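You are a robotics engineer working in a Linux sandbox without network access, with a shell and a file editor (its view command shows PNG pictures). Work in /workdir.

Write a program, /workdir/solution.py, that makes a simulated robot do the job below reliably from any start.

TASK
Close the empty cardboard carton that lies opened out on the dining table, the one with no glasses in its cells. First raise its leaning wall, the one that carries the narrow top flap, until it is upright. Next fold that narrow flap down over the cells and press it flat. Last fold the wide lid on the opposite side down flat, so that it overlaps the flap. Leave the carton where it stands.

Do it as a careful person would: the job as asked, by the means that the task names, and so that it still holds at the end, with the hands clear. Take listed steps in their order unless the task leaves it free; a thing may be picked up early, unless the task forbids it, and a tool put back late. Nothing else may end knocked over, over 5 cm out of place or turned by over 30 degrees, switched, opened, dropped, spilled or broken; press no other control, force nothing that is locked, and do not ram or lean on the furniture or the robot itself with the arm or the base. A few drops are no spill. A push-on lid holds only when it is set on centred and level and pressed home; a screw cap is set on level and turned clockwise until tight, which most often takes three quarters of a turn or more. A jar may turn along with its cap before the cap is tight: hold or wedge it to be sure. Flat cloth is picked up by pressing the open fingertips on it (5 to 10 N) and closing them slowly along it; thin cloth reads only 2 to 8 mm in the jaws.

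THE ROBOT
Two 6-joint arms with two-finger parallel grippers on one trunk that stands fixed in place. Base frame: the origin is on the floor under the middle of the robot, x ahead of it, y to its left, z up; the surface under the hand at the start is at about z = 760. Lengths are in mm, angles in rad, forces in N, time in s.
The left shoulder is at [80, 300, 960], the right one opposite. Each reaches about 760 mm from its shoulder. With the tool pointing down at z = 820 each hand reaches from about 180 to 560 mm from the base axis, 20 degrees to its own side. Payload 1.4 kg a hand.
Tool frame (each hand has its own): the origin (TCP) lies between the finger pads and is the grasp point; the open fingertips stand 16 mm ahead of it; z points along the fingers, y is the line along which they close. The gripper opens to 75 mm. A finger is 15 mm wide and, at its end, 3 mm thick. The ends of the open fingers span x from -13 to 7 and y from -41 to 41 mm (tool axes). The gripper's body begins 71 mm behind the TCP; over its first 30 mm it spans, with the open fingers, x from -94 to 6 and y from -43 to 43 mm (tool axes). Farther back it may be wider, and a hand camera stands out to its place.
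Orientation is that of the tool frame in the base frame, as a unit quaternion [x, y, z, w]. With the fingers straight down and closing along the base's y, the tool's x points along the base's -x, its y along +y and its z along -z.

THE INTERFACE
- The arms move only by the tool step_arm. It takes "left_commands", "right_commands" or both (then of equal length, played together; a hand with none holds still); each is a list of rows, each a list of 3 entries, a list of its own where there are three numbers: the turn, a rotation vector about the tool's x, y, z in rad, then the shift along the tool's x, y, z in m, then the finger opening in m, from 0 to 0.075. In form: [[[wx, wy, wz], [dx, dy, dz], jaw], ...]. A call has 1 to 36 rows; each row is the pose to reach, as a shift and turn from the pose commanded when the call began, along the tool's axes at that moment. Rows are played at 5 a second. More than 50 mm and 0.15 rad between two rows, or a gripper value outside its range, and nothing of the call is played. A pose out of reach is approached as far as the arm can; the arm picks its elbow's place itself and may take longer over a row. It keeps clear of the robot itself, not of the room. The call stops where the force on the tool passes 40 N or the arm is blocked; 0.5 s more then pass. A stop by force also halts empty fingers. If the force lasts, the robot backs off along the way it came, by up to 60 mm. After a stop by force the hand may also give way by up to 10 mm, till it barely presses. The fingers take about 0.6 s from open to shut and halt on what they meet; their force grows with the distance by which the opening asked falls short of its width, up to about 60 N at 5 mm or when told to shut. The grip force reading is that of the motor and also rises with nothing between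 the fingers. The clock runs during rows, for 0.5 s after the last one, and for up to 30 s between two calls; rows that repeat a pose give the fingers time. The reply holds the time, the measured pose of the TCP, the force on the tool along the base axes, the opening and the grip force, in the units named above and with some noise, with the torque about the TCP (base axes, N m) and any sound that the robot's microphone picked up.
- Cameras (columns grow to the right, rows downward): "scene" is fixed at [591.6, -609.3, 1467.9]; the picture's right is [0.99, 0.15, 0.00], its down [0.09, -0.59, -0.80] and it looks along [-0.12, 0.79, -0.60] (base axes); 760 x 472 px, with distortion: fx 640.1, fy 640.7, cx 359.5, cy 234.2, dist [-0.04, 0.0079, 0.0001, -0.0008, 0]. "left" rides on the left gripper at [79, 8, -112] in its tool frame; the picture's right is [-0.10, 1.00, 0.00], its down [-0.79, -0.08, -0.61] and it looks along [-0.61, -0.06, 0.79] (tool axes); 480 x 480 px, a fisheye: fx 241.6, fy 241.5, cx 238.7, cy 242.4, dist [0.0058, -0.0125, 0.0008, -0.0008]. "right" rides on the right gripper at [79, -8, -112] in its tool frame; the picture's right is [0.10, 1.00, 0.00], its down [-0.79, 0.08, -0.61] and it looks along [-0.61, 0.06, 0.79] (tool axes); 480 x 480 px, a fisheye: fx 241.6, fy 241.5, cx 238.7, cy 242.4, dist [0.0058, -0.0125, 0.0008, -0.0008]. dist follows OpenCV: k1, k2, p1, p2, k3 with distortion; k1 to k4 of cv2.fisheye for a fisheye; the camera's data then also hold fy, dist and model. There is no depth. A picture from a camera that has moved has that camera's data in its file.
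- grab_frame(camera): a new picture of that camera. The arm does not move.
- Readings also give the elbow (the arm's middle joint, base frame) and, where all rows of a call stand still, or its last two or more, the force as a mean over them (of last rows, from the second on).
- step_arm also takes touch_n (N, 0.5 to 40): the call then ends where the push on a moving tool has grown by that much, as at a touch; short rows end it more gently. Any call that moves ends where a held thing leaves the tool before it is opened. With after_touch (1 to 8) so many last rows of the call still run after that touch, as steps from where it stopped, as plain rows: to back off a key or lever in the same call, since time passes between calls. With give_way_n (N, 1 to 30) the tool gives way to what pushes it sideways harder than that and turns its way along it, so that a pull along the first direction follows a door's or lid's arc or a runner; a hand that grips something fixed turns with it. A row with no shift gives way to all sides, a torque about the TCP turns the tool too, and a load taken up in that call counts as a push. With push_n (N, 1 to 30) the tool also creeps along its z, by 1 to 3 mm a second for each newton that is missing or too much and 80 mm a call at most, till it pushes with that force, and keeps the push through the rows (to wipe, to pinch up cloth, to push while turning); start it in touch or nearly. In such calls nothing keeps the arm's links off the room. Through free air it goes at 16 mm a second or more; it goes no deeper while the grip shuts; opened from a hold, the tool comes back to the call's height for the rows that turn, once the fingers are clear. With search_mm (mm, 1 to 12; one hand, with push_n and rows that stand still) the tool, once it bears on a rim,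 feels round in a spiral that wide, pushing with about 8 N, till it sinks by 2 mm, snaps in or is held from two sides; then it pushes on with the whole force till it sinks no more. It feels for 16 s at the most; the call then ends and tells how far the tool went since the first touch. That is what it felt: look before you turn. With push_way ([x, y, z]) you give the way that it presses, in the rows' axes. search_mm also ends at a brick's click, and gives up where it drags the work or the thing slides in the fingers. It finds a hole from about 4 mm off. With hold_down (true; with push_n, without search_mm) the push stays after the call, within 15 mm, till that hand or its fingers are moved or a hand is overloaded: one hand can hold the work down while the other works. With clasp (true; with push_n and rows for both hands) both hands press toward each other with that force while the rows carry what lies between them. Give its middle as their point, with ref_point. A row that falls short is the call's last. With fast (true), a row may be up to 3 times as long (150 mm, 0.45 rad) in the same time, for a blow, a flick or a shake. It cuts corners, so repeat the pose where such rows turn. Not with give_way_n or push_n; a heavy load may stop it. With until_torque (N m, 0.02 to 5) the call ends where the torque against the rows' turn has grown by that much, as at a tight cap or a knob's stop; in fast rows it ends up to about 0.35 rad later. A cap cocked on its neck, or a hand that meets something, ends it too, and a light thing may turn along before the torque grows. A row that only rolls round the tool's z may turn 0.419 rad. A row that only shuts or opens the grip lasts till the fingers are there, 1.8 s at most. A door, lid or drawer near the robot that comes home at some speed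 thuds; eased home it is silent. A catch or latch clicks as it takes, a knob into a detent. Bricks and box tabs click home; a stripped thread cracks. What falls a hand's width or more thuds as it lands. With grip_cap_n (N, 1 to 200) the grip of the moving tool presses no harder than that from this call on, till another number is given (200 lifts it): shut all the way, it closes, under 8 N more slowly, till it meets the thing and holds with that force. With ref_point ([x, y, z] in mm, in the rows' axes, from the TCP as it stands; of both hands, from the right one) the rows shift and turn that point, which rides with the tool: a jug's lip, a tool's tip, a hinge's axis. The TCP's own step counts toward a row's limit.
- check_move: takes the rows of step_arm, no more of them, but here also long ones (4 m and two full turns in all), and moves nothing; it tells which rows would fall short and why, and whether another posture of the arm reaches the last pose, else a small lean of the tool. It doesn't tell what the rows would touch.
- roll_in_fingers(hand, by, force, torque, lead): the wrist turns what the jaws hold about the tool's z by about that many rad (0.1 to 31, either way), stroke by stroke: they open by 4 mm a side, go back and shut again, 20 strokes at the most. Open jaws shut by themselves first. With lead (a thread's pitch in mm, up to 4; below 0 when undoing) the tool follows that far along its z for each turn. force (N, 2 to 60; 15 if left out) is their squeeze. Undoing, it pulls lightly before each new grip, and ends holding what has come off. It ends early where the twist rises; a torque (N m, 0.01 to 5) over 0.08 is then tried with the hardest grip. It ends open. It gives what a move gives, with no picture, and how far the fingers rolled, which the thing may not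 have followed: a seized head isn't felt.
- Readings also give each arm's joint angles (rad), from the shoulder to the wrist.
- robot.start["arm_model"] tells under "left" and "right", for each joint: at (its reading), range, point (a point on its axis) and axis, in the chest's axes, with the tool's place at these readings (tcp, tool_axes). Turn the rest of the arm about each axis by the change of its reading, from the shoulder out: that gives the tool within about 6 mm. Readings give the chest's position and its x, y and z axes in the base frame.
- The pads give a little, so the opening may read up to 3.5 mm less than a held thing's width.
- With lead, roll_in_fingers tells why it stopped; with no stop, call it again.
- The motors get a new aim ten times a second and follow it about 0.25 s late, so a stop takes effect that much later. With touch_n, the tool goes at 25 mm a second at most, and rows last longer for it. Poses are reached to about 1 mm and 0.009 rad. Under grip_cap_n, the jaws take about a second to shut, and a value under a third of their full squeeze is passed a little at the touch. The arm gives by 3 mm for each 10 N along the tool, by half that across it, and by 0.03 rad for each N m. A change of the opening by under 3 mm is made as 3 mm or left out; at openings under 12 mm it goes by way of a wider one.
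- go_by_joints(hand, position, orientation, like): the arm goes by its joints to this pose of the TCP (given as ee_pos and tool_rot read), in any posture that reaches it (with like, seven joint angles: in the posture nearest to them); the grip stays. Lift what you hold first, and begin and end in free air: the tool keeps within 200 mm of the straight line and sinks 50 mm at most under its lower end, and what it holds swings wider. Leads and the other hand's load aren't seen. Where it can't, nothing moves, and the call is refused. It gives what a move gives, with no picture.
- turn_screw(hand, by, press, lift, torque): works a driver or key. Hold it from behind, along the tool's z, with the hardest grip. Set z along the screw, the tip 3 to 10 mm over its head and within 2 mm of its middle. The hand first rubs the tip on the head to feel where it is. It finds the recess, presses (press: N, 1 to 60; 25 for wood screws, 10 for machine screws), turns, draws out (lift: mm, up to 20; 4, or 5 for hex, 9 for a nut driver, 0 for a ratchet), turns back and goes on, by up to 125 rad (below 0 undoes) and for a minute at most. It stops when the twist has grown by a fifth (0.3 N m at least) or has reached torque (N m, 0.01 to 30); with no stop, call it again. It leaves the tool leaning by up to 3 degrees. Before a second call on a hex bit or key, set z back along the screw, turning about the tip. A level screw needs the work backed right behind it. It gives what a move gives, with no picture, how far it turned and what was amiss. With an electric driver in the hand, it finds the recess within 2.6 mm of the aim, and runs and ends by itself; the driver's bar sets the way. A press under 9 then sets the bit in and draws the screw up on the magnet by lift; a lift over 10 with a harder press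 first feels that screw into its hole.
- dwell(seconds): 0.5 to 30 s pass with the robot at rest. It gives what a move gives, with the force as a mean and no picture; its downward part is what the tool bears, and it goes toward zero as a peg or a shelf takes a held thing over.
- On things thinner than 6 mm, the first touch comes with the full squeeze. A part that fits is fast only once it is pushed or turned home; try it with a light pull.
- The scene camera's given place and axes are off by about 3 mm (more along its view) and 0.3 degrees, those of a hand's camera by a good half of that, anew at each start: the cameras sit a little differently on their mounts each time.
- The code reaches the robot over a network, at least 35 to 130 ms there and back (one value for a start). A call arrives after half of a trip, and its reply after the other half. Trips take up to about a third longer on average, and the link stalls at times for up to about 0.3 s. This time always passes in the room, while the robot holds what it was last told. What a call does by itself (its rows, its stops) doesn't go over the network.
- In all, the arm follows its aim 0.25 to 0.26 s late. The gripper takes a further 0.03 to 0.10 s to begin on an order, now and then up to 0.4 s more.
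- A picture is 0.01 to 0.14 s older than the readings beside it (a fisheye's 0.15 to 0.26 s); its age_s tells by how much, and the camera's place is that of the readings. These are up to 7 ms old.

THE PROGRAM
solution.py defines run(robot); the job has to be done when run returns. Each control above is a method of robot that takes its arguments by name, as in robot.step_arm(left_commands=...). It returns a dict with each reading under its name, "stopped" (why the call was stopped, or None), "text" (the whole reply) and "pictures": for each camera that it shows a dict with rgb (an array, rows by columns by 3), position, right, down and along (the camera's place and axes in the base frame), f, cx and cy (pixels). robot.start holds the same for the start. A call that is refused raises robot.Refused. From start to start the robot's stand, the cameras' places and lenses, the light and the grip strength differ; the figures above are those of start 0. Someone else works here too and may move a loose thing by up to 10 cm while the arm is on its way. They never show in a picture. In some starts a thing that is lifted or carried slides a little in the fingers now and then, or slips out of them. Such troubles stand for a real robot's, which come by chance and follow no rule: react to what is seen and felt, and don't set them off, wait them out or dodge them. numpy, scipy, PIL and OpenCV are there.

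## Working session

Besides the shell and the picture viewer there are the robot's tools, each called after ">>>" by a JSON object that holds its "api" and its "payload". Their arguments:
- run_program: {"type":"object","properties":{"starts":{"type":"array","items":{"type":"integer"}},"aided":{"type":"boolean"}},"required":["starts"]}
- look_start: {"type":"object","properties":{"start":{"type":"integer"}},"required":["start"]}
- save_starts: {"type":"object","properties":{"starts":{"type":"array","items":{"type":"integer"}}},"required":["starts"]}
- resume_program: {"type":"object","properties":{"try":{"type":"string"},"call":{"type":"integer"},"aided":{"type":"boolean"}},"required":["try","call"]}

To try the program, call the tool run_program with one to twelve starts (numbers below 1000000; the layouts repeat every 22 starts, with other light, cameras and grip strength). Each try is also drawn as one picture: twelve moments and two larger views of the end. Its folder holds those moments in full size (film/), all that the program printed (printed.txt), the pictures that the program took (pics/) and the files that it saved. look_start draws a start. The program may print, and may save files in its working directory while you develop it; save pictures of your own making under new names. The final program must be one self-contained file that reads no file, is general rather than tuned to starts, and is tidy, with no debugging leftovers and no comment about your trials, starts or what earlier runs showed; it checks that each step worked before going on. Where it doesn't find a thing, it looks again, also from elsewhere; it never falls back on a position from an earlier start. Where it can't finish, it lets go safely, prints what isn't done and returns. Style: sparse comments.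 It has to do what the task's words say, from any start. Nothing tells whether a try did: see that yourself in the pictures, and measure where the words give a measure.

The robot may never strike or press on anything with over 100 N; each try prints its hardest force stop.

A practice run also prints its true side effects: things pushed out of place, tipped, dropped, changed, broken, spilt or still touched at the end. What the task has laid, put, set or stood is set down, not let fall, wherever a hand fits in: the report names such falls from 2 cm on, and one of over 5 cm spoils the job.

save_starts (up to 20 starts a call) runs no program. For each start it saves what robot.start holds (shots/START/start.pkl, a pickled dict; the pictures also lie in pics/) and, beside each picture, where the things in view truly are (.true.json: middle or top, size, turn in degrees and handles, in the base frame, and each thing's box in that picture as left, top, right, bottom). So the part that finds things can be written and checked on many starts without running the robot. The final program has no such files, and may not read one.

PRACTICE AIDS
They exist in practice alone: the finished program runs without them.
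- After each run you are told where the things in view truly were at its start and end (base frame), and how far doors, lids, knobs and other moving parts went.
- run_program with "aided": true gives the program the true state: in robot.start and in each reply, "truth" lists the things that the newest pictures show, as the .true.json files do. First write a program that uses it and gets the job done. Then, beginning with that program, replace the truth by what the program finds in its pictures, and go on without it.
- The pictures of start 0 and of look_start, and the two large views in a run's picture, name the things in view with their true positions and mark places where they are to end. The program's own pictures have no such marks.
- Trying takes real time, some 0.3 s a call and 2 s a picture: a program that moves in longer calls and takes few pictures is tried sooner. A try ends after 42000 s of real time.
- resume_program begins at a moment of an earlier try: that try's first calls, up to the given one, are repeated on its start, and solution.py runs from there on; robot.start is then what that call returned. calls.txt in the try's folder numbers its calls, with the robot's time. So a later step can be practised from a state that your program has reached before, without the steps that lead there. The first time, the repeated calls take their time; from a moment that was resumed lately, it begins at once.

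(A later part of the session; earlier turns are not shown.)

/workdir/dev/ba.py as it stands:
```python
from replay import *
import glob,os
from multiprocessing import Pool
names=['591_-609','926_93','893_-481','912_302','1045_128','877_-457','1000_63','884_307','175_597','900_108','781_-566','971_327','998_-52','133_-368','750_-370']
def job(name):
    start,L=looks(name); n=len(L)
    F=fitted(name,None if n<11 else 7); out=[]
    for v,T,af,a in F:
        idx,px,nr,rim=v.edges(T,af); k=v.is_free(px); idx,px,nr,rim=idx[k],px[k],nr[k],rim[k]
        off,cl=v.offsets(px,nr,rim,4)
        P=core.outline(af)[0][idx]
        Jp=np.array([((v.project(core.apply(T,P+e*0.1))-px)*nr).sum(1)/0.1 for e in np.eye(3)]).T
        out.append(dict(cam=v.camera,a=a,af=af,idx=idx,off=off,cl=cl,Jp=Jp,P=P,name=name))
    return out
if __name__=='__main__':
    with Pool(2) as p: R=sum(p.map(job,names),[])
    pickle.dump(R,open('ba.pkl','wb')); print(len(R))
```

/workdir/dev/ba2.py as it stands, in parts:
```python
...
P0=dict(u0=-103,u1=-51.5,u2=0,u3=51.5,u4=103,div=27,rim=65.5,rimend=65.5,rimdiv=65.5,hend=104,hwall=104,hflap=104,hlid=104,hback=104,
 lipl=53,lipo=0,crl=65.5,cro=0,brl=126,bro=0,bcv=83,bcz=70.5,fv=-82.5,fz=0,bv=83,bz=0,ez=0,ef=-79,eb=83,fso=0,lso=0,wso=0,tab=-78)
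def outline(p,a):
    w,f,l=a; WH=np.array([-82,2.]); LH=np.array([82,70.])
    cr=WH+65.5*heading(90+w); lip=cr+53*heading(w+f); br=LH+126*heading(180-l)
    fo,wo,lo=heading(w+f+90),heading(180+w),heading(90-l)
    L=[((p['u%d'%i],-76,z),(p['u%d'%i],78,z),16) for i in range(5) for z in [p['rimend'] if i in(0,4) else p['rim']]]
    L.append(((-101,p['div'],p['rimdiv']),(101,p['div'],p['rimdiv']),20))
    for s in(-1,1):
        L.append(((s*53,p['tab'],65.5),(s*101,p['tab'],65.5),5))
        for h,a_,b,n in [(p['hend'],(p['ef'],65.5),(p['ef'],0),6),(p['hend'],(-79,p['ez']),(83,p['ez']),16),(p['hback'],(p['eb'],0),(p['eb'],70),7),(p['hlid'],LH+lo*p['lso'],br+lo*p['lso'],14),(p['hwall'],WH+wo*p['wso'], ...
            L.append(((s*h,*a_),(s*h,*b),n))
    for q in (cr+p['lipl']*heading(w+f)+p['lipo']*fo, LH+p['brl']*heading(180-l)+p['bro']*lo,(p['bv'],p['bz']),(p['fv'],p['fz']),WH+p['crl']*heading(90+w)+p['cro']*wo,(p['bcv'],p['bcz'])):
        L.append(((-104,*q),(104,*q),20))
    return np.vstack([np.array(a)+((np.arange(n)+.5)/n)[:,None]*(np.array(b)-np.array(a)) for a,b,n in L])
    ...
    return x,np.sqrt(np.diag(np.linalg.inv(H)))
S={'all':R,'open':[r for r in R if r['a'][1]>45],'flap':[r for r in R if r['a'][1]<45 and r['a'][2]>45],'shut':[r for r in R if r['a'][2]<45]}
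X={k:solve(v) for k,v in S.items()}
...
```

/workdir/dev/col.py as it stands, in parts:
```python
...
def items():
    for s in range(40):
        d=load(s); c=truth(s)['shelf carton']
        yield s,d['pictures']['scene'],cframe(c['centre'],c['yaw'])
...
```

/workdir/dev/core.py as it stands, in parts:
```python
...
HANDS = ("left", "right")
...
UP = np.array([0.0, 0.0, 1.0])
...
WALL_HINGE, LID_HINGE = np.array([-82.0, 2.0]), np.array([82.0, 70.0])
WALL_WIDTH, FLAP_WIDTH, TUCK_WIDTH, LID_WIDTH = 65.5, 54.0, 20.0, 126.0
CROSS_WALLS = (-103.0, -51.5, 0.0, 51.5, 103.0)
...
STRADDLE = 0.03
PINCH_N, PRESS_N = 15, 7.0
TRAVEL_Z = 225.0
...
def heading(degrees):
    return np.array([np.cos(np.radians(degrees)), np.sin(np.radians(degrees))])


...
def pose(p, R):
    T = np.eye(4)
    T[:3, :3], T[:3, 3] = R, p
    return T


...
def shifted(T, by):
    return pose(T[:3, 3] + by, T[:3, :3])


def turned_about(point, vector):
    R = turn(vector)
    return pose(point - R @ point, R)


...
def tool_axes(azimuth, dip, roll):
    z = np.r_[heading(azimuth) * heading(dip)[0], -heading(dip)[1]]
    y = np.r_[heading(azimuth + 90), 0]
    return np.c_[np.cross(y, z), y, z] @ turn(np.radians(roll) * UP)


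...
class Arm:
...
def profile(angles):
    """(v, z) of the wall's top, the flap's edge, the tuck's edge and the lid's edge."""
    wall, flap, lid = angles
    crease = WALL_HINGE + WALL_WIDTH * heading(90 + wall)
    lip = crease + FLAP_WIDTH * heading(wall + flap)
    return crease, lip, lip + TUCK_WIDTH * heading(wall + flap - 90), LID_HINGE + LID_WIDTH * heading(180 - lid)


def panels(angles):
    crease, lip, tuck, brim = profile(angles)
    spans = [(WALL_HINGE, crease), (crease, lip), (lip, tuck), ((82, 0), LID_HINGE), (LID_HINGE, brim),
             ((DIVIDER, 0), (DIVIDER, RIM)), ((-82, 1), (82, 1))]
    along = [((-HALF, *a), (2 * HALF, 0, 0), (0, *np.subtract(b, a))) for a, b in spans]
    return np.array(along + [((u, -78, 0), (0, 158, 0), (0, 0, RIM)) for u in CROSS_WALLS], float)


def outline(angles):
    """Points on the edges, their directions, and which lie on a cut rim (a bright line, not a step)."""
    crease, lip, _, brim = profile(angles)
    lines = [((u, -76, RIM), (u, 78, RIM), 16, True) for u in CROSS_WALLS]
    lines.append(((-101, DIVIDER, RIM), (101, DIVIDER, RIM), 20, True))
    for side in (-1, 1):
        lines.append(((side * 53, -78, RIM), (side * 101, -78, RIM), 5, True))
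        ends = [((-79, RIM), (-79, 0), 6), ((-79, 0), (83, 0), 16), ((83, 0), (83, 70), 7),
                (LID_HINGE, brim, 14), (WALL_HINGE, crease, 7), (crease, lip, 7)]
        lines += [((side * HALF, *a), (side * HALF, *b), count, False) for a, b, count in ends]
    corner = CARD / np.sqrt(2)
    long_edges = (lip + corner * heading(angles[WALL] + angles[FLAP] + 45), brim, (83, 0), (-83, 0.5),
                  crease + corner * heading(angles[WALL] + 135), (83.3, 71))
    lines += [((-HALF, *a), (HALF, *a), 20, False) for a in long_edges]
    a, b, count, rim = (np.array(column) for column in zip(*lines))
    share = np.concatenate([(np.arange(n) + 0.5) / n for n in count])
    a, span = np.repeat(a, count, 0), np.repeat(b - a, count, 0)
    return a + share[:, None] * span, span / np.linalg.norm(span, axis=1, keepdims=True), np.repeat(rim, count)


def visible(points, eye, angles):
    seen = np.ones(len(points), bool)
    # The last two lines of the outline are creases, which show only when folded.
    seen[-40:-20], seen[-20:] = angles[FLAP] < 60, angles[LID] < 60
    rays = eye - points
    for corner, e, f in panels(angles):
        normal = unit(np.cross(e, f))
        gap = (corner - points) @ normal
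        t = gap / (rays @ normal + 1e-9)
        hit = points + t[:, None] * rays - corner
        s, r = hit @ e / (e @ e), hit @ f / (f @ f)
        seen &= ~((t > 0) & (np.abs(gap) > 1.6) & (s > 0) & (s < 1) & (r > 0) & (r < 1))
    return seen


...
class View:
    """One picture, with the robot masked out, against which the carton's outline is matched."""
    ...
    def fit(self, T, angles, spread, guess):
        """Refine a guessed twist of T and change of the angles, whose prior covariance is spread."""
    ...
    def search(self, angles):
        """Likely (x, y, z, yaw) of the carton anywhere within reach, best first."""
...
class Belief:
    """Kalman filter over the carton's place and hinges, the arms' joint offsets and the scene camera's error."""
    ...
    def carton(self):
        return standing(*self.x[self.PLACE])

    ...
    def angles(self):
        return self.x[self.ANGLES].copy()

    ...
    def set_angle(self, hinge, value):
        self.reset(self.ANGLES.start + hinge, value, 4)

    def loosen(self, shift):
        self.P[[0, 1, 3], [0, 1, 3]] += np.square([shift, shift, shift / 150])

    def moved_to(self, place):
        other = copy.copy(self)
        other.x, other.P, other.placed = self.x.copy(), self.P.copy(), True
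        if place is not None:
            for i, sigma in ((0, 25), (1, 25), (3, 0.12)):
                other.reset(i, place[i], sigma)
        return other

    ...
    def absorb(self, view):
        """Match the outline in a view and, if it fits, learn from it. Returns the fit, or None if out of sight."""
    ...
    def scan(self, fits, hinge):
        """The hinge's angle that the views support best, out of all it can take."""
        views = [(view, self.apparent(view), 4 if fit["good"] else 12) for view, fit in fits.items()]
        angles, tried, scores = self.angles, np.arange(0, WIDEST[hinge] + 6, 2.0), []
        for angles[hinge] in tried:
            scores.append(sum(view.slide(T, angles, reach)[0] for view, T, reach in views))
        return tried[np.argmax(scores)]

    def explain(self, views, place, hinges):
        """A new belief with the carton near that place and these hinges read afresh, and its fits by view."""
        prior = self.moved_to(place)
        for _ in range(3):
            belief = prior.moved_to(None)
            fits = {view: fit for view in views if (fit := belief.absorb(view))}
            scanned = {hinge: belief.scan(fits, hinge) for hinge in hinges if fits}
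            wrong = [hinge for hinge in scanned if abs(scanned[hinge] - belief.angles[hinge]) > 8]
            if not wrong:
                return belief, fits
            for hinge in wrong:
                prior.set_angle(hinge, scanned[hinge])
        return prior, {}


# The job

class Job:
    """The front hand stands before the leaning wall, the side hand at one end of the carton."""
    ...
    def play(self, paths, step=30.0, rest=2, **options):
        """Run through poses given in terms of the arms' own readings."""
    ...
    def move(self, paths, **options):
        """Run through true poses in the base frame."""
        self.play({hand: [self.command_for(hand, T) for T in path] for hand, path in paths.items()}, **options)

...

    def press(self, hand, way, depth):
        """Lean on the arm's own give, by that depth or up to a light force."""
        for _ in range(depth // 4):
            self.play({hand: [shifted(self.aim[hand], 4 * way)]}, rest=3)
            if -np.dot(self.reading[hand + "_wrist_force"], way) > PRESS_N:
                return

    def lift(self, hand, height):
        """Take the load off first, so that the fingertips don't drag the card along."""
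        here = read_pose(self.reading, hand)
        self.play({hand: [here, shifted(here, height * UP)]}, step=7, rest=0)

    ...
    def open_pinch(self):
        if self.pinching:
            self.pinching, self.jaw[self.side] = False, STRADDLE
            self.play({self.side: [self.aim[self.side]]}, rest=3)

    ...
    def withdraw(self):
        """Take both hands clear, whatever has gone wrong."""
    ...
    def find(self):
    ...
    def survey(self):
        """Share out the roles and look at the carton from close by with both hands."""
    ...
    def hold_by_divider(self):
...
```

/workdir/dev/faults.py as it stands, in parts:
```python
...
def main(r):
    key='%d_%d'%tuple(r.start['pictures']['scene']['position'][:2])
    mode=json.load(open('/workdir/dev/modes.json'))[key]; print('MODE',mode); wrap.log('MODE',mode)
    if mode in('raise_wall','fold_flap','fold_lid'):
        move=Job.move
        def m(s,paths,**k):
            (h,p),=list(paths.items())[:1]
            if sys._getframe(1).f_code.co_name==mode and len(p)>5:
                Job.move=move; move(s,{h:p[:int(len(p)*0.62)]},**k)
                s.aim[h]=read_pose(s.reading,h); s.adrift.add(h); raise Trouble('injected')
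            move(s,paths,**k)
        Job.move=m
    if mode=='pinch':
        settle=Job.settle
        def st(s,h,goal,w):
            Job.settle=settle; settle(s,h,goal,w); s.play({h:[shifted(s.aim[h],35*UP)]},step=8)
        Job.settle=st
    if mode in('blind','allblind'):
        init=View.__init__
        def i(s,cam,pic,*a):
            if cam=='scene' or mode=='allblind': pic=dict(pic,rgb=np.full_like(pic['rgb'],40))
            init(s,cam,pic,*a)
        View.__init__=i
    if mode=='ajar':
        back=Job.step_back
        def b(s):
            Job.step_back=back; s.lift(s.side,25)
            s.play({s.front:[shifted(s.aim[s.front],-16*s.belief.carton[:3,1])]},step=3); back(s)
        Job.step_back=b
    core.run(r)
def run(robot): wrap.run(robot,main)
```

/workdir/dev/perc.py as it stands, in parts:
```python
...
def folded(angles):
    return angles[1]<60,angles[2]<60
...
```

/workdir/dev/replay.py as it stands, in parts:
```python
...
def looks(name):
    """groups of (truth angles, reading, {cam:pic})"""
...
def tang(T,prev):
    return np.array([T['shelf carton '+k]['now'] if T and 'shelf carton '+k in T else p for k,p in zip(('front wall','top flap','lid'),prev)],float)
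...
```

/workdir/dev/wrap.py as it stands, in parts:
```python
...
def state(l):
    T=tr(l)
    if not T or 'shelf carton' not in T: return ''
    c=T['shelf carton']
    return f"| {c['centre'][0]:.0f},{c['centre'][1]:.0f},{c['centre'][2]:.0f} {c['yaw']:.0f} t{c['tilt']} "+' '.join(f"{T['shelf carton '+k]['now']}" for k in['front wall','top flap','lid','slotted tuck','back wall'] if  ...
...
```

View /workdir/v/a.png

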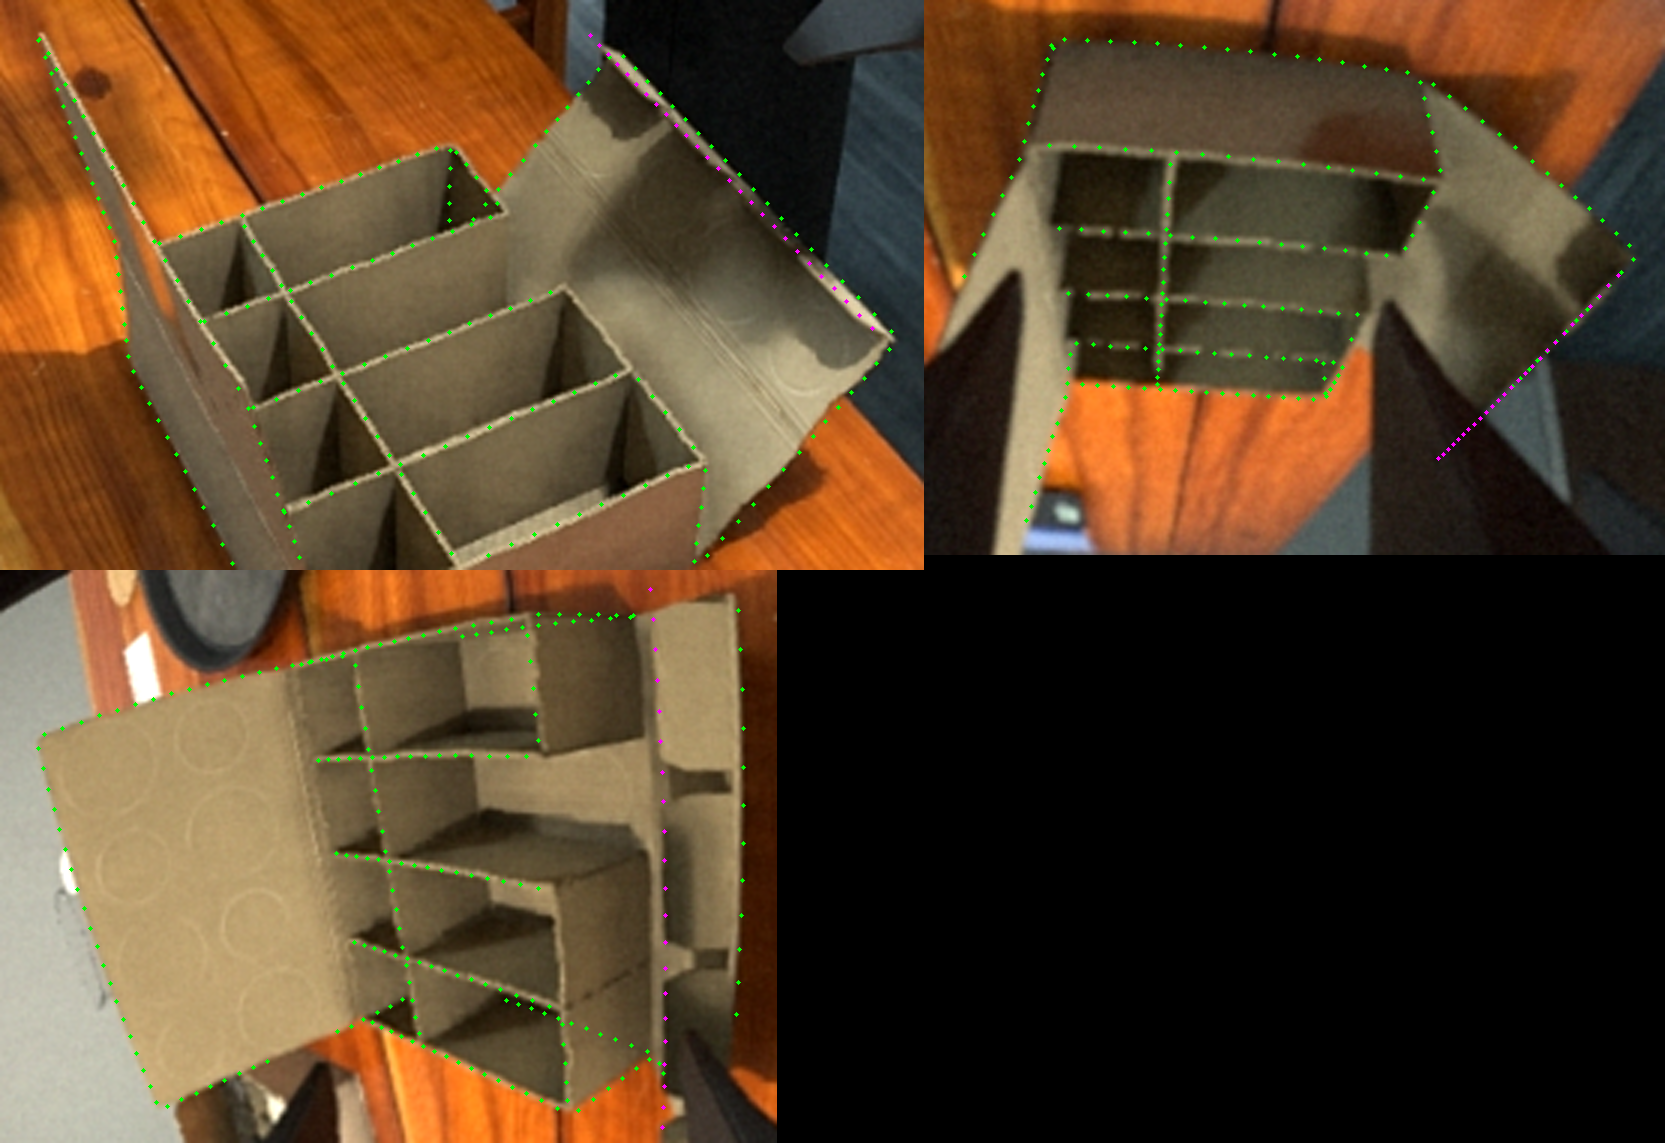

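```bash
cd /workdir/dev && cp core.py core_v2.py && python - <<'E'
s=open('core.py').read()
s=s.replace("""    crease, lip, _, brim = profile(angles)
    lines = [""","""    crease, lip, tuck, brim = profile(angles)
    lines = [""")
s=s.replace("""    long_edges = (lip + corner * heading(angles[WALL] + angles[FLAP] + 45), brim, (83, 0), (-83, 0.5),
""","""    long_edges = (lip + corner * heading(angles[WALL] + angles[FLAP] + 45), tuck, brim, (83, 0), (-83, 0.5),
""")
s=s.replace("""    # The last two lines of the outline are creases, which show only when folded.
    seen[-40:-20], seen[-20:] = angles[FLAP] < 60, angles[LID] < 60
""","""    # The outline ends with the tuck's edge, which sinks into the cells, and two creases, which show only when folded.
    seen[-60:] = np.repeat([angles[FLAP] > 20, angles[FLAP] < 60, angles[LID] < 60], 20)
""")
s=s.replace("""45), tuck, brim, (83, 0), (-83, 0.5),
                  crease""","""45), brim, (83, 0), (-83, 0.5),
                  tuck, crease""")
old=s[s.index("        prior = self.moved_to(place)\n        for _ in range(3):"):s.index("# The job")]
new='''        prior, rivals = self.moved_to(place), []
        for _ in range(3):
            belief = prior.moved_to(None)
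            fits = {view: fit for view in views if (fit := belief.absorb(view))}
            rivals.append((belief, fits))
            scanned = {hinge: belief.scan(fits, hinge) for hinge in hinges if fits}
            wrong = [hinge for hinge in scanned if abs(scanned[hinge] - belief.angles[hinge]) > 6]
            if not wrong:
                break
            for hinge in wrong:
                prior.set_angle(hinge, scanned[hinge])
        return max(rivals, key=lambda rival: sum(fit["score"] for fit in rival[1].values()))


'''
s=s.replace(old,new)
open('core.py','w').write(s)
E
cat > ev2.py <<'E'
from replay import *
from multiprocessing import Pool
names=['591_-609','926_93','893_-481','912_302','1045_128','877_-457','884_307','175_597','900_108','781_-566','971_327','998_-52','133_-368','750_-370']
def job(name):
    start,L=looks(name); arms={h:core.Arm(start,h) for h in core.HANDS}; b=core.Belief(arms); ang=np.array(core.OPENED_OUT); out=[]; n=0
    c=wrap.tr(start)['shelf carton']; b=b.moved_to([*c['centre'][:2],760,np.radians(c['yaw'])])
    for i,(T,reading,pics) in enumerate(L[:14]):
        ang=tang(T,ang); b.loosen(3)
        V=[core.View(cam,p,reading,arms) for cam,p in pics.items()]
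        for h in range(3): b.set_angle(h,ang[h])
        if len(V)==3:
            for sub in (V,[v for v in V if v.camera!='scene']):
                for h in range(3):
                    if h==1 and ang[2]<60 or h==2 and ang[1]>10 or h==1 and ang[0]>10: continue
                    for a0 in {0,round(ang[h])}:
                        p=b.moved_to(None); p.set_angle(h,a0); r,f=p.explain(sub,None,[h]); n+=1
                        if abs(r.angles[h]-ang[h])>3: out.append(f'{name} look{i} views{len(sub)} hinge{h} prior{a0} true{ang} got{r.angles} good{sum(x["good"] for x in f.values())}')
        b,f=b.explain(V,None,[])
    return n,out
if __name__=='__main__':
    with Pool(2) as p: R=p.map(job,names,1)
    print(sum(n for n,_ in R)); print('\n'.join(sum((o for _,o in R),[])))
E
time OMP_NUM_THREADS=1 python ev2.py
```

```text
616
591_-609 look10 views3 hinge1 prior0 true[ -0.   90.3 100.2] got[-1.9 94.8 99.8] good3
591_-609 look10 views2 hinge1 prior0 true[ -0.   90.3 100.2] got[ -2.1  97.5 100.2] good2
926_93 look5 views3 hinge1 prior0 true[ -0.   90.  100.1] got[ -4.1  97.1 101.3] good3
926_93 look5 views2 hinge1 prior0 true[ -0.   90.  100.1] got[-1.2 94.6 99.8] good2
926_93 look7 views3 hinge1 prior0 true[ -0.   61.4 100.1] got[  0.6  58.  101.1] good3
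926_93 look7 views2 hinge1 prior0 true[ -0.   61.4 100.1] got[  0.7  58.3 100.3] good2
893_-481 look5 views2 hinge1 prior0 true[ -0.   90.1 100.1] got[-2.9 98.8 99.6] good1
893_-481 look5 views2 hinge1 prior90 true[ -0.   90.1 100.1] got[-2.9 98.8 99.6] good1
1045_128 look6 views2 hinge1 prior0 true[ -0.   89.6 100.1] got[ -2.6 100.6  99.8] good2
1045_128 look6 views2 hinge1 prior90 true[ -0.   89.6 100.1] got[-2.2 99.6 99.8] good2
877_-457 look5 views3 hinge1 prior0 true[ -0.   90.2 100.1] got[-2.3 96.6 99.7] good3
877_-457 look5 views2 hinge1 prior0 true[ -0.   90.2 100.1] got[ -1.8  95.7 100.3] good2
884_307 look5 views3 hinge1 prior0 true[ -0.   90.  100.1] got[  4.4  79.3 100.5] good3
884_307 look5 views2 hinge1 prior0 true[ -0.   90.  100.1] got[ -2.4  96.3 100.8] good2
900_108 look5 views3 hinge1 prior0 true[ -0.   90.1 100.1] got[ -2.8  94.6 100.8] good3
900_108 look5 views2 hinge1 prior0 true[ -0.   90.1 100.1] got[ -2.4  97.6 100.4] good2
781_-566 look5 views3 hinge1 prior0 true[ -0.   89.8 100.1] got[-2.4 95.1 99.7] good3
781_-566 look5 views2 hinge1 prior0 true[ -0.   89.8 100.1] got[ -2.3  96.3 100.4] good2
971_327 look5 views2 hinge1 prior0 true[  0.4  90.1 100.1] got[-1.3 96.5 99.4] good2
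998_-52 look5 views3 hinge1 prior0 true[ -0.   90.1 100.1] got[ -2.6  95.  100. ] good3
998_-52 look5 views2 hinge1 prior0 true[ -0.   90.1 100.1] got[ -1.1  94.4 100.1] good2
133_-368 look5 views3 hinge1 prior0 true[ -0.  90. 100.] got[  1.5  86.  100.4] good3
133_-368 look5 views2 hinge1 prior0 true[ -0.  90. 100.] got[ -1.9  95.  100.5] good2
750_-370 look5 views3 hinge1 prior0 true[ -0.   90.  100.1] got[-2.5 94.3 99.9] good3
750_-370 look5 views2 hinge1 prior0 true[ -0.   90.  100.1] got[ -2.6 100.9 100.2] good2
real	3m12.157s
user	6m6.276s
sys	0m2.842s
```

```bash
cd /workdir/dev && sed -i "s/'1000_63',//" ba.py && OMP_NUM_THREADS=1 python ba.py && python - <<'E'
s=open('ba2.py').read()
s=s.replace("lipl=53,lipo=0,crl=65.5,cro=0,","lipl=55.3,lipo=1.3,crl=66.8,cro=1.3,tul=54,tuo=-20,").replace("bcv=83,bcz=70.5,fv=-82.5,fz=0","bcv=83.3,bcz=71,fv=-83,fz=0.5").replace("lip=cr+53*","lip=cr+54*")
s=s.replace("(p['fv'],p['fz']),","(p['fv'],p['fz']),cr+p['tul']*heading(w+f)+p['tuo']*fo,")
s=s.replace("'open':[r for r in R if r['a'][1]>45]","'open':[r for r in R if r['a'][0]>20],'wall':[r for r in R if r['a'][0]<20 and r['a'][1]>45]")
open('ba2.py','w').write(s)
E
python ba2.py
```

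```text
313
                          all           open           wall           flap           shut
u0        -103   -104.1±0.07    -103.9±0.08    -103.9±0.20    -103.7±0.18    -103.4±0.48 
u1       -51.5    -51.9±0.06     -51.6±0.07     -51.8±0.18     -52.0±0.14     -51.5±0.58 
u2           0     -0.5±0.05      -0.2±0.06      -0.6±0.18      -0.5±0.12       0.0±0.58 
u3        51.5     51.2±0.05      51.3±0.06      51.4±0.21      51.3±0.11      51.5±0.58 
u4         103    103.3±0.06     103.3±0.07     103.0±0.21     103.3±0.12     104.6±0.43 
div         27     26.5±0.06      26.7±0.15      26.5±0.22      26.9±0.19      27.0±0.58 
rim       65.5     65.4±0.05      65.4±0.08      65.4±0.20      65.3±0.19      65.5±0.58 
rimend    65.5     65.6±0.05      65.8±0.08      65.6±0.21      65.0±0.19      63.7±0.43 
rimdiv    65.5     64.8±0.08      64.0±0.12      65.4±0.43      64.7±0.19      65.5±0.58 
hend       104    104.0±0.05     103.9±0.06     103.9±0.14     103.9±0.15     104.0±0.26 
hwall      104    104.2±0.06     104.3±0.08     103.8±0.17     104.1±0.13     103.3±0.21 
hflap      104    104.2±0.05     104.1±0.07     104.2±0.18     104.2±0.11     103.9±0.16 
hlid       104    104.0±0.05     103.9±0.07     104.3±0.18     103.7±0.10     104.0±0.14 
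hback      104    103.8±0.07     103.8±0.09     103.7±0.21     103.8±0.14     103.8±0.24 
lipl      55.3     55.7±0.05      55.5±0.13      54.4±0.20      55.9±0.19      55.1±0.36 
lipo       1.3      1.7±0.05       1.8±0.13       2.1±0.21       1.4±0.18       1.5±0.52 
crl       66.8     67.4±0.08      66.8±0.58      66.8±0.58      67.4±0.20      67.4±0.32 
cro        1.3      1.3±0.08       1.3±0.58       1.3±0.58       1.3±0.20       1.0±0.24 
tul         54     53.3±0.06      52.9±0.13      54.2±0.20      54.0±0.58      54.0±0.58 
tuo        -20    -21.1±0.07     -20.9±0.13     -21.6±0.21     -20.0±0.58     -20.0±0.58 
brl        126    126.3±0.09     126.0±0.14     126.4±0.32     126.0±0.24     126.3±0.24 
bro          0      0.5±0.09       1.2±0.18       0.7±0.26       1.4±0.25      -0.3±0.29 
bcv       83.3     83.6±0.17      83.3±0.58      83.3±0.58      83.3±0.58      83.9±0.25 
bcz         71     71.3±0.27      71.0±0.58      71.0±0.58      71.0±0.58      71.2±0.35 
fv         -83    -83.6±0.11     -82.0±0.25     -83.4±0.27     -83.4±0.24     -83.3±0.31 
fz         0.5      1.7±0.13       0.9±0.18       0.8±0.33       1.0±0.32       0.6±0.39 
bv          83     82.4±0.10      82.7±0.17      82.8±0.26      82.8±0.25      83.2±0.29 
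bz           0     -0.8±0.18      -1.2±0.22       0.2±0.40      -0.5±0.37       0.2±0.42 
ez           0      0.4±0.08       0.4±0.11       0.3±0.24       0.5±0.23       0.2±0.41 
ef         -79    -79.9±0.08     -79.5±0.16     -80.1±0.24     -79.7±0.26     -79.4±0.29 
eb          83     82.1±0.08      82.3±0.16      82.4±0.24      82.5±0.20      82.4±0.29 
fso          0     -0.7±0.07      -1.9±0.15      -0.9±0.24       0.3±0.20       0.3±0.31 
lso          0     -0.8±0.07      -0.7±0.16      -0.9±0.22      -0.3±0.20       0.2±0.26 
wso          0     -1.1±0.08      -1.7±0.15      -1.0±0.25      -1.1±0.24      -0.6±0.28 
tab        -78    -79.8±0.08     -79.5±0.16     -77.0±0.41     -78.0±0.58     -78.0±0.58 
```

```bash
cd /workdir/dev && sed -i 's/65.5, 54.0, 20.0, 126.0/65.5, 54.0, 21.5, 126.0/' core.py && python - <<'E'
import glob,re
for f in sorted(glob.glob('rec/*.txt')):
    L=[l for l in open(f) if re.match(r'\d+ ',l) and '|' in l]
    out=[];i=0
    while i<len(L):
        if L[i].split()[1]=='press':
            who=L[i-1].split()[1]; j=i
            while L[j].split()[1]=='press': j+=1
            k={'raise_wall':3,'fold_flap':4,'fold_lid':5}.get(who)
            F=re.search(r'F\[(.*?)\]',L[j-1]).group(1).split()
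            if k: out.append(who[-4:]+' '+'>'.join(str(abs(float(l.split('|')[1].split()[k]))) for l in L[i-1:j])+f' F{F[1] if k==3 else F[2]}')
            else: out.append('hold '+re.search(r'tip(\[.*?\])',L[j-1]).group(1)+f' F{F[2]}')
            i=j
        i+=1
    print(f[4:-4].ljust(9),' | '.join(out[:3]+out[-2:] if len(out)>5 else out))
E
```

```text
1000_63   
1045_128  wall 0.6>0.0>0.0 F-4.5 | flap 7.2>2.7>0.0>0.0>0.0 F3.1 | hold [ 15.1 -65.6  69.6] F3.1 | _lid 0.0>0.0>0.0>0.0 F4.
133_-368  wall 9.2>2.9>0.0 F-3.3 | flap 4.5>0.0>0.0>0.0>0.0 F2.9 | flap 0.0>0.0>0.0>0.0>0.0 F2.9 | hold [ 13.9 -63.5  71. ] F2.4 | _lid 0.0>0.0>0.0>0.0 F4.4
175_597   wall 4.9>0.0>0.0 F-4.1 | flap 2.5>0.0>0.0>0.0>0.0 F3.9 | hold [ 14.4 -63.5  71.1] F2.7 | _lid 2.0>0.0>0.0>0.0 F2.8
591_-609  wall 5.5>0.2>0.0 F-5.2 | flap 7.2>0.8>0.0>0.0>0.0 F3.7 | hold [ 13.6 -64.3  69.7] F3.3 | _lid 2.6>0.4>0.0>0.0 F2.7
750_-370  wall 2.0>0.0>0.0 F-4.5 | flap 9.2>3.2>0.0>0.0>0.0 F3.4 | hold [ 14.  -64.9  68.7] F2.9 | _lid 1.9>0.0>0.0>0.0 F2.9
781_-566  wall 4.1>0.0>0.0 F-5.4 | flap 14.2>8.5>2.2>0.0>0.0 F1.9 | hold [ 15.9 -65.9  65.3] F2.4 | _lid 0.0>0.0>0.0>0.0 F5.1
877_-457  wall 5.4>0.0>0.0 F-4.5 | flap 13.5>7.6>0.0>0.0>0.0 F3.5 | hold [ 14.  -65.9  67.9] F2.5 | hold [52.6 44.9 81.9] F3.4 | wall 3.0>0.4>0.0 F-3.5
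884_307   wall 3.5>0.0>0.0 F-5.3 | flap 10.3>3.8>0.0>0.0>0.0 F4. | hold [ 14.3 -65.3  67.7] F3.1 | _lid 2.5>0.0>0.0>0.0 F3.4
893_-481  hold [ 30.4 -83.8  52.2] F1.1 | hold [ 27.7 -38.4  72.7] F3.1 | hold [ 14.8 -64.   71.7] F3.3 | hold [ 13.3 -61.9  73.7] F3.6 | _lid 0.9>0.0>0.0>0.0 F3.5
900_108   wall 1.4>0.0>0.0 F-4.2 | flap 12.7>6.6>1.0>0.0>0.0 F2.4 | hold [ 14.6 -66.5  66.8] F2.8 | _lid 2.5>0.0>0.0>0.0 F1.8
912_302   wall 11.7>6.6>0.6 F-1.5 | flap 1.9>0.0>0.0>0.0>0.0 F3.6 | hold [ 13.1 -62.7  71.6] F4.7 | _lid 2.5>0.6>0.0>0.0 F2.2
926_93    hold [ 31.7 -82.1  54.4] F2.2 | flap 0.0>0.0>0.0>0.0>0.0 F3.5 | hold [ 14.4 -63.3  72.1] F3.9 | _lid 0.0>0.0>0.0>0.0 F5.3
971_327   wall 11.2>6.6>0.4 F-2.6 | flap 9.6>2.2>0.0>0.0>0.0 F3.7 | hold [ 13.6 -64.6  68.2] F3.1 | _lid 2.1>0.0>0.0>0.0 F2.3
998_-52   wall 2.7>0.0>0.0 F-4.1 | flap 4.9>0.0>0.0>0.0>0.0 F4.1 | hold [ 14.5 -65.4  69.9] F2.8 | _lid 0.0>0.0>0.0>0.0 F2.9
```

```bash
cd /workdir/dev && python - <<'E'
s=open('core.py').read()
old=s[s.index("    def press(self"):s.index("    def lift(self")]
new='''    def press(self, hand, way, depth):
        """Lean on the arm's own give: by that depth, and a little farther till the card pushes back."""
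        for gone in range(4, depth + 13, 4):
            self.play({hand: [shifted(self.aim[hand], 4 * way)]}, rest=3)
            if -np.dot(self.reading[hand + "_wrist_force"], way) > PRESS_N * (1 if gone >= depth else 2):
                return

'''
s=s.replace(old,new).replace("PINCH_N, PRESS_N = 15, 7.0","PINCH_N, PRESS_N = 15, 3.8")
open('core.py','w').write(s)
f=open('faults.py').read()
f=f.replace("35*UP","55*UP")
f=f.replace("    core.run(r)\n","""    if mode=='turn':
        j=Job(r); j.find(); j.survey(); j.hold_by_divider()
        c=j.belief.carton[:3,3]; A=j.aim[j.side]
        j.move({j.front:[pose((300,330,1030),tool_axes(0,60,0))]})
        j.play({j.side:[shifted(turned_about(c,np.radians(a)*UP)@A,np.array([a/4,a,0])) for a in range(5,61,5)]},step=6)
        j.open_pinch(); j.lift(j.side,70); j.withdraw()
        j.jaw={h:0.075 for h in HANDS}; j.play({h:[j.rest[h]] for h in HANDS},rest=4)
        msg=f'MOVED {wrap.state(j.reading)}'; wrap.log(msg); print(msg)
        init=Job.__init__
        def i(s,robot): init(s,robot); s.aim,s.reading=dict(j.aim),j.reading
        Job.__init__=i
    core.run(r)
""")
open('faults.py','w').write(f)
E
echo '{"926_93":"turn","912_302":"pinch","1045_128":"blind"}' > modes.json
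```

```text
(no output)
```

>>> {"api": "run_program", "payload": {"starts": [1,3,4], "aided": true}}

```text
start 1: the program crashed; ended at 44 s after 20 calls; force stops 0; side effects: empty carton was pushed out of place; empty carton is still touched; picture: runs/016_start1/film.png
truly, at the start (base frame, mm): shelf carton front wall middle [449.0, 18.0, 785.0], turned to 45.2 degrees (shut 0.0, open 90.0); shelf carton top flap middle [419.0, 47.0, 827.0], turned to 90.0 degrees (shut 0.0, open 100.0); shelf carton lid middle [589.0, -122.0, 892.0], turned to 100.0 degrees (shut 0.0, open 100.0); round tray middle [516.0, -417.0, 772.0], turned -135.0 degrees; shelf carton slotted tuck middle [411.0, 56.0, 853.0], turned to 0.0 degrees (shut 0.0, open 80.0); shelf carton back wall middle [581.0, -114.0, 796.0], turned to 0.0 degrees (shut 0.0, open 90.0); shelf carton middle [523.0, -57.0, 793.0], turned -135.0 degrees; coaster middle [672.0, -601.0, 763.0], turned -135.0 degrees; index card middle [778.0, -495.0, 760.0], turned -131.0 degrees
truly, at the end (base frame, mm): shelf carton front wall middle [406.0, -27.0, 793.0], turned to 46.2 degrees (shut 0.0, open 90.0); shelf carton top flap middle [365.0, -35.0, 835.0], turned to 90.2 degrees (shut 0.0, open 100.0); shelf carton lid middle [605.0, 8.0, 892.0], turned to 100.1 degrees (shut 0.0, open 100.0); shelf carton middle [510.0, -8.0, 797.0], turned -80.0 degrees; shelf carton back wall middle [590.0, 6.0, 797.0], turned to 0.1 degrees (shut 0.0, open 90.0); shelf carton slotted tuck middle [354.0, -37.0, 861.0], turned to 0.0 degrees (shut 0.0, open 80.0); round tray middle [516.0, -417.0, 772.0], turned -135.0 degrees; table carton front wall middle [911.0, 22.0, 795.0], turned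 to -0.0 degrees (shut 0.0, open 90.0); table carton top flap middle [930.0, 4.0, 828.0], turned to -0.0 degrees (shut 0.0, open 100.0); table carton middle [969.0, -35.0, 793.0], turned -135.0 degrees
truly, parts that move: shelf carton front wall turns from 0 (shut) to 90 (open) degrees: 45.2 at the start, 45.2 to 46.2 on the way, 46.2 at the end; shelf carton top flap turns from 0 (shut) to 100 (open) degrees: 90 at the start, 90 to 90.2 on the way, 90.2 at the end; shelf carton lid turns from 0 (shut) to 100 (open) degrees: 100 at the start, 100 to 100.1 on the way, 100.1 at the end; shelf carton slotted tuck turns from 0 (shut) to 80 (open) degrees: 0 at the start, 0 to 0 on the way, 0 at the end; shelf carton back wall turns from 0 (shut) to 90 (open) degrees: 0 at the start, 0 to 0.1 on the way, 0.1 at the end; table carton front wall turns from 0 (shut) to 90 (open) degrees: -0 at the start, -0 to -0 on the way, -0 at the end; table carton top flap turns from 0 (shut) to 100 (open) degrees: -0 at the start, -0 to -0 on the way, -0 at the end
MODE turn
/workdir/dev/rec/926_93 cpu 20 ['TROUBLE a hand fell short of its aim']
Traceback (most recent call last):
  File "/workdir/dev/faults.py", line 46, in run
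    def run(robot): wrap.run(robot,main)
                    ~~~~~~~~^^^^^^^^^^^^
  File "/workdir/dev/wrap.py", line 51, in run
    try: (main or core.run)(r)
         ~~~~~~~~~~~~~~~~~~^^^
  File "/workdir/dev/faults.py", line 38, in main
    j.play({j.side:[shifted(turned_about(c,np.radians(a)*UP)@A,np.array([a/4,a,0])) for a in range(5,61,5)]},step=6)
    ~~~~~~^^^^^^^^^^^^^^^^^^^^^^^^^^^^^^^^^^^^^^^^^^^^^^^^^^^^^^^^^^^^^^^^^^^^^^^^^^^^^^^^^^^^^^^^^^^^^^^^^^^^^^^^^^
  File "/workdir/dev/wrap.py", line 26, in p
    try: play(self,paths,*a,**k)
         ~~~~^^^^^^^^^^^^^^^^^^^
  File "/workdir/dev/core.py", line 547, in play
    raise Trouble(self.reading["stopped"] or "a hand fell short of its aim")
core.Trouble: a hand fell short of its aim

start 3: the program ran to its end; ended at 181 s after 89 calls; force stops 0; side effects: none; picture: runs/016_start3/film.png
truly, at the start (base frame, mm): shelf carton front wall middle [520.0, 88.0, 785.0], turned to 45.2 degrees (shut 0.0, open 90.0); shelf carton top flap middle [490.0, 118.0, 827.0], turned to 90.0 degrees (shut 0.0, open 100.0); shelf carton lid middle [659.0, -51.0, 892.0], turned to 100.0 degrees (shut 0.0, open 100.0); shelf carton slotted tuck middle [482.0, 126.0, 853.0], turned to 0.0 degrees (shut 0.0, open 80.0); round tray middle [587.0, -346.0, 772.0], turned -135.0 degrees; shelf carton middle [594.0, 14.0, 793.0], turned -135.0 degrees; shelf carton back wall middle [652.0, -43.0, 796.0], turned to 0.0 degrees (shut 0.0, open 90.0); coaster middle [742.0, -530.0, 763.0], turned -135.0 degrees; coaster middle [665.0, -636.0, 763.0], turned -115.0 degrees
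truly, at the end (base frame, mm): shelf carton front wall middle [533.0, 75.0, 795.0], turned to 0.1 degrees (shut 0.0, open 90.0); shelf carton top flap middle [552.0, 56.0, 828.0], turned to -0.0 degrees (shut 0.0, open 100.0); shelf carton lid middle [604.0, 4.0, 830.0], turned to -0.0 degrees (shut 0.0, open 100.0); round tray middle [587.0, -346.0, 772.0], turned -135.0 degrees; shelf carton back wall middle [648.0, -41.0, 796.0], turned to -0.0 degrees (shut 0.0, open 90.0); shelf carton middle [591.0, 17.0, 793.0], turned -135.0 degrees
truly, parts that move: shelf carton front wall turns from 0 (shut) to 90 (open) degrees: 45.2 at the start, -0 to 45.6 on the way, 0.1 at the end; shelf carton top flap turns from 0 (shut) to 100 (open) degrees: 90 at the start, -0 to 90.1 on the way, -0 at the end; shelf carton lid turns from 0 (shut) to 100 (open) degrees: 100 at the start, 0 to 100.4 on the way, -0 at the end; shelf carton slotted tuck turns from 0 (shut) to 80 (open) degrees: 0 at the start, 0 to 0.1 on the way, 0.1 at the end; shelf carton back wall turns from 0 (shut) to 90 (open) degrees: 0 at the start, 0 to 0.4 on the way, -0 at the end; table carton top flap turns from 0 (shut) to 100 (open) degrees: -0 at the start, -0 to -0 on the way, -0 at the end; table carton front wall turns from 0 (shut) to 90 (open) degrees: -0 at the start, -0 to -0 on the way, -0 at the end
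MODE pinch
/workdir/dev/rec/912_302 cpu 48 ["TROUBLE the fingers don't hold the divider"]

start 4: the program ran to its end; ended at 148 s after 68 calls; force stops 0; side effects: none; picture: runs/016_start4/film.png
truly, at the start (base frame, mm): shelf carton front wall middle [449.0, 18.0, 785.0], turned to 45.2 degrees (shut 0.0, open 90.0); shelf carton top flap middle [419.0, 47.0, 827.0], turned to 90.0 degrees (shut 0.0, open 100.0); shelf carton lid middle [589.0, -122.0, 892.0], turned to 100.0 degrees (shut 0.0, open 100.0); round tray middle [516.0, -417.0, 772.0], turned -135.0 degrees; shelf carton slotted tuck middle [411.0, 56.0, 853.0], turned to 0.0 degrees (shut 0.0, open 80.0); shelf carton back wall middle [581.0, -114.0, 796.0], turned to 0.0 degrees (shut 0.0, open 90.0); shelf carton middle [523.0, -57.0, 793.0], turned -135.0 degrees; coaster middle [672.0, -601.0, 763.0], turned -135.0 degrees
truly, at the end (base frame, mm): shelf carton front wall middle [468.0, -1.0, 795.0], turned to -0.0 degrees (shut 0.0, open 90.0); shelf carton top flap middle [487.0, -20.0, 828.0], turned to -0.0 degrees (shut 0.0, open 100.0); shelf carton lid middle [539.0, -72.0, 830.0], turned to -0.0 degrees (shut 0.0, open 100.0); round tray middle [516.0, -417.0, 772.0], turned -135.0 degrees; shelf carton back wall middle [583.0, -117.0, 796.0], turned to -0.0 degrees (shut 0.0, open 90.0); shelf carton middle [525.0, -59.0, 793.0], turned -135.0 degrees
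truly, parts that move: shelf carton front wall turns from 0 (shut) to 90 (open) degrees: 45.2 at the start, -0 to 45.4 on the way, -0 at the end; shelf carton top flap turns from 0 (shut) to 100 (open) degrees: 90 at the start, -0 to 90 on the way, -0 at the end; shelf carton lid turns from 0 (shut) to 100 (open) degrees: 100 at the start, -0 to 100.3 on the way, -0 at the end; shelf carton slotted tuck turns from 0 (shut) to 80 (open) degrees: 0 at the start, 0 to 0.1 on the way, 0.1 at the end; shelf carton back wall turns from 0 (shut) to 90 (open) degrees: 0 at the start, 0 to 0.3 on the way, -0 at the end; table carton front wall turns from 0 (shut) to 90 (open) degrees: -0 at the start, -0 to -0 on the way, -0 at the end; table carton top flap turns from 0 (shut) to 100 (open) degrees: -0 at the start, -0 to -0 on the way, -0 at the end
MODE blind
/workdir/dev/rec/1045_128 cpu 50 []
```

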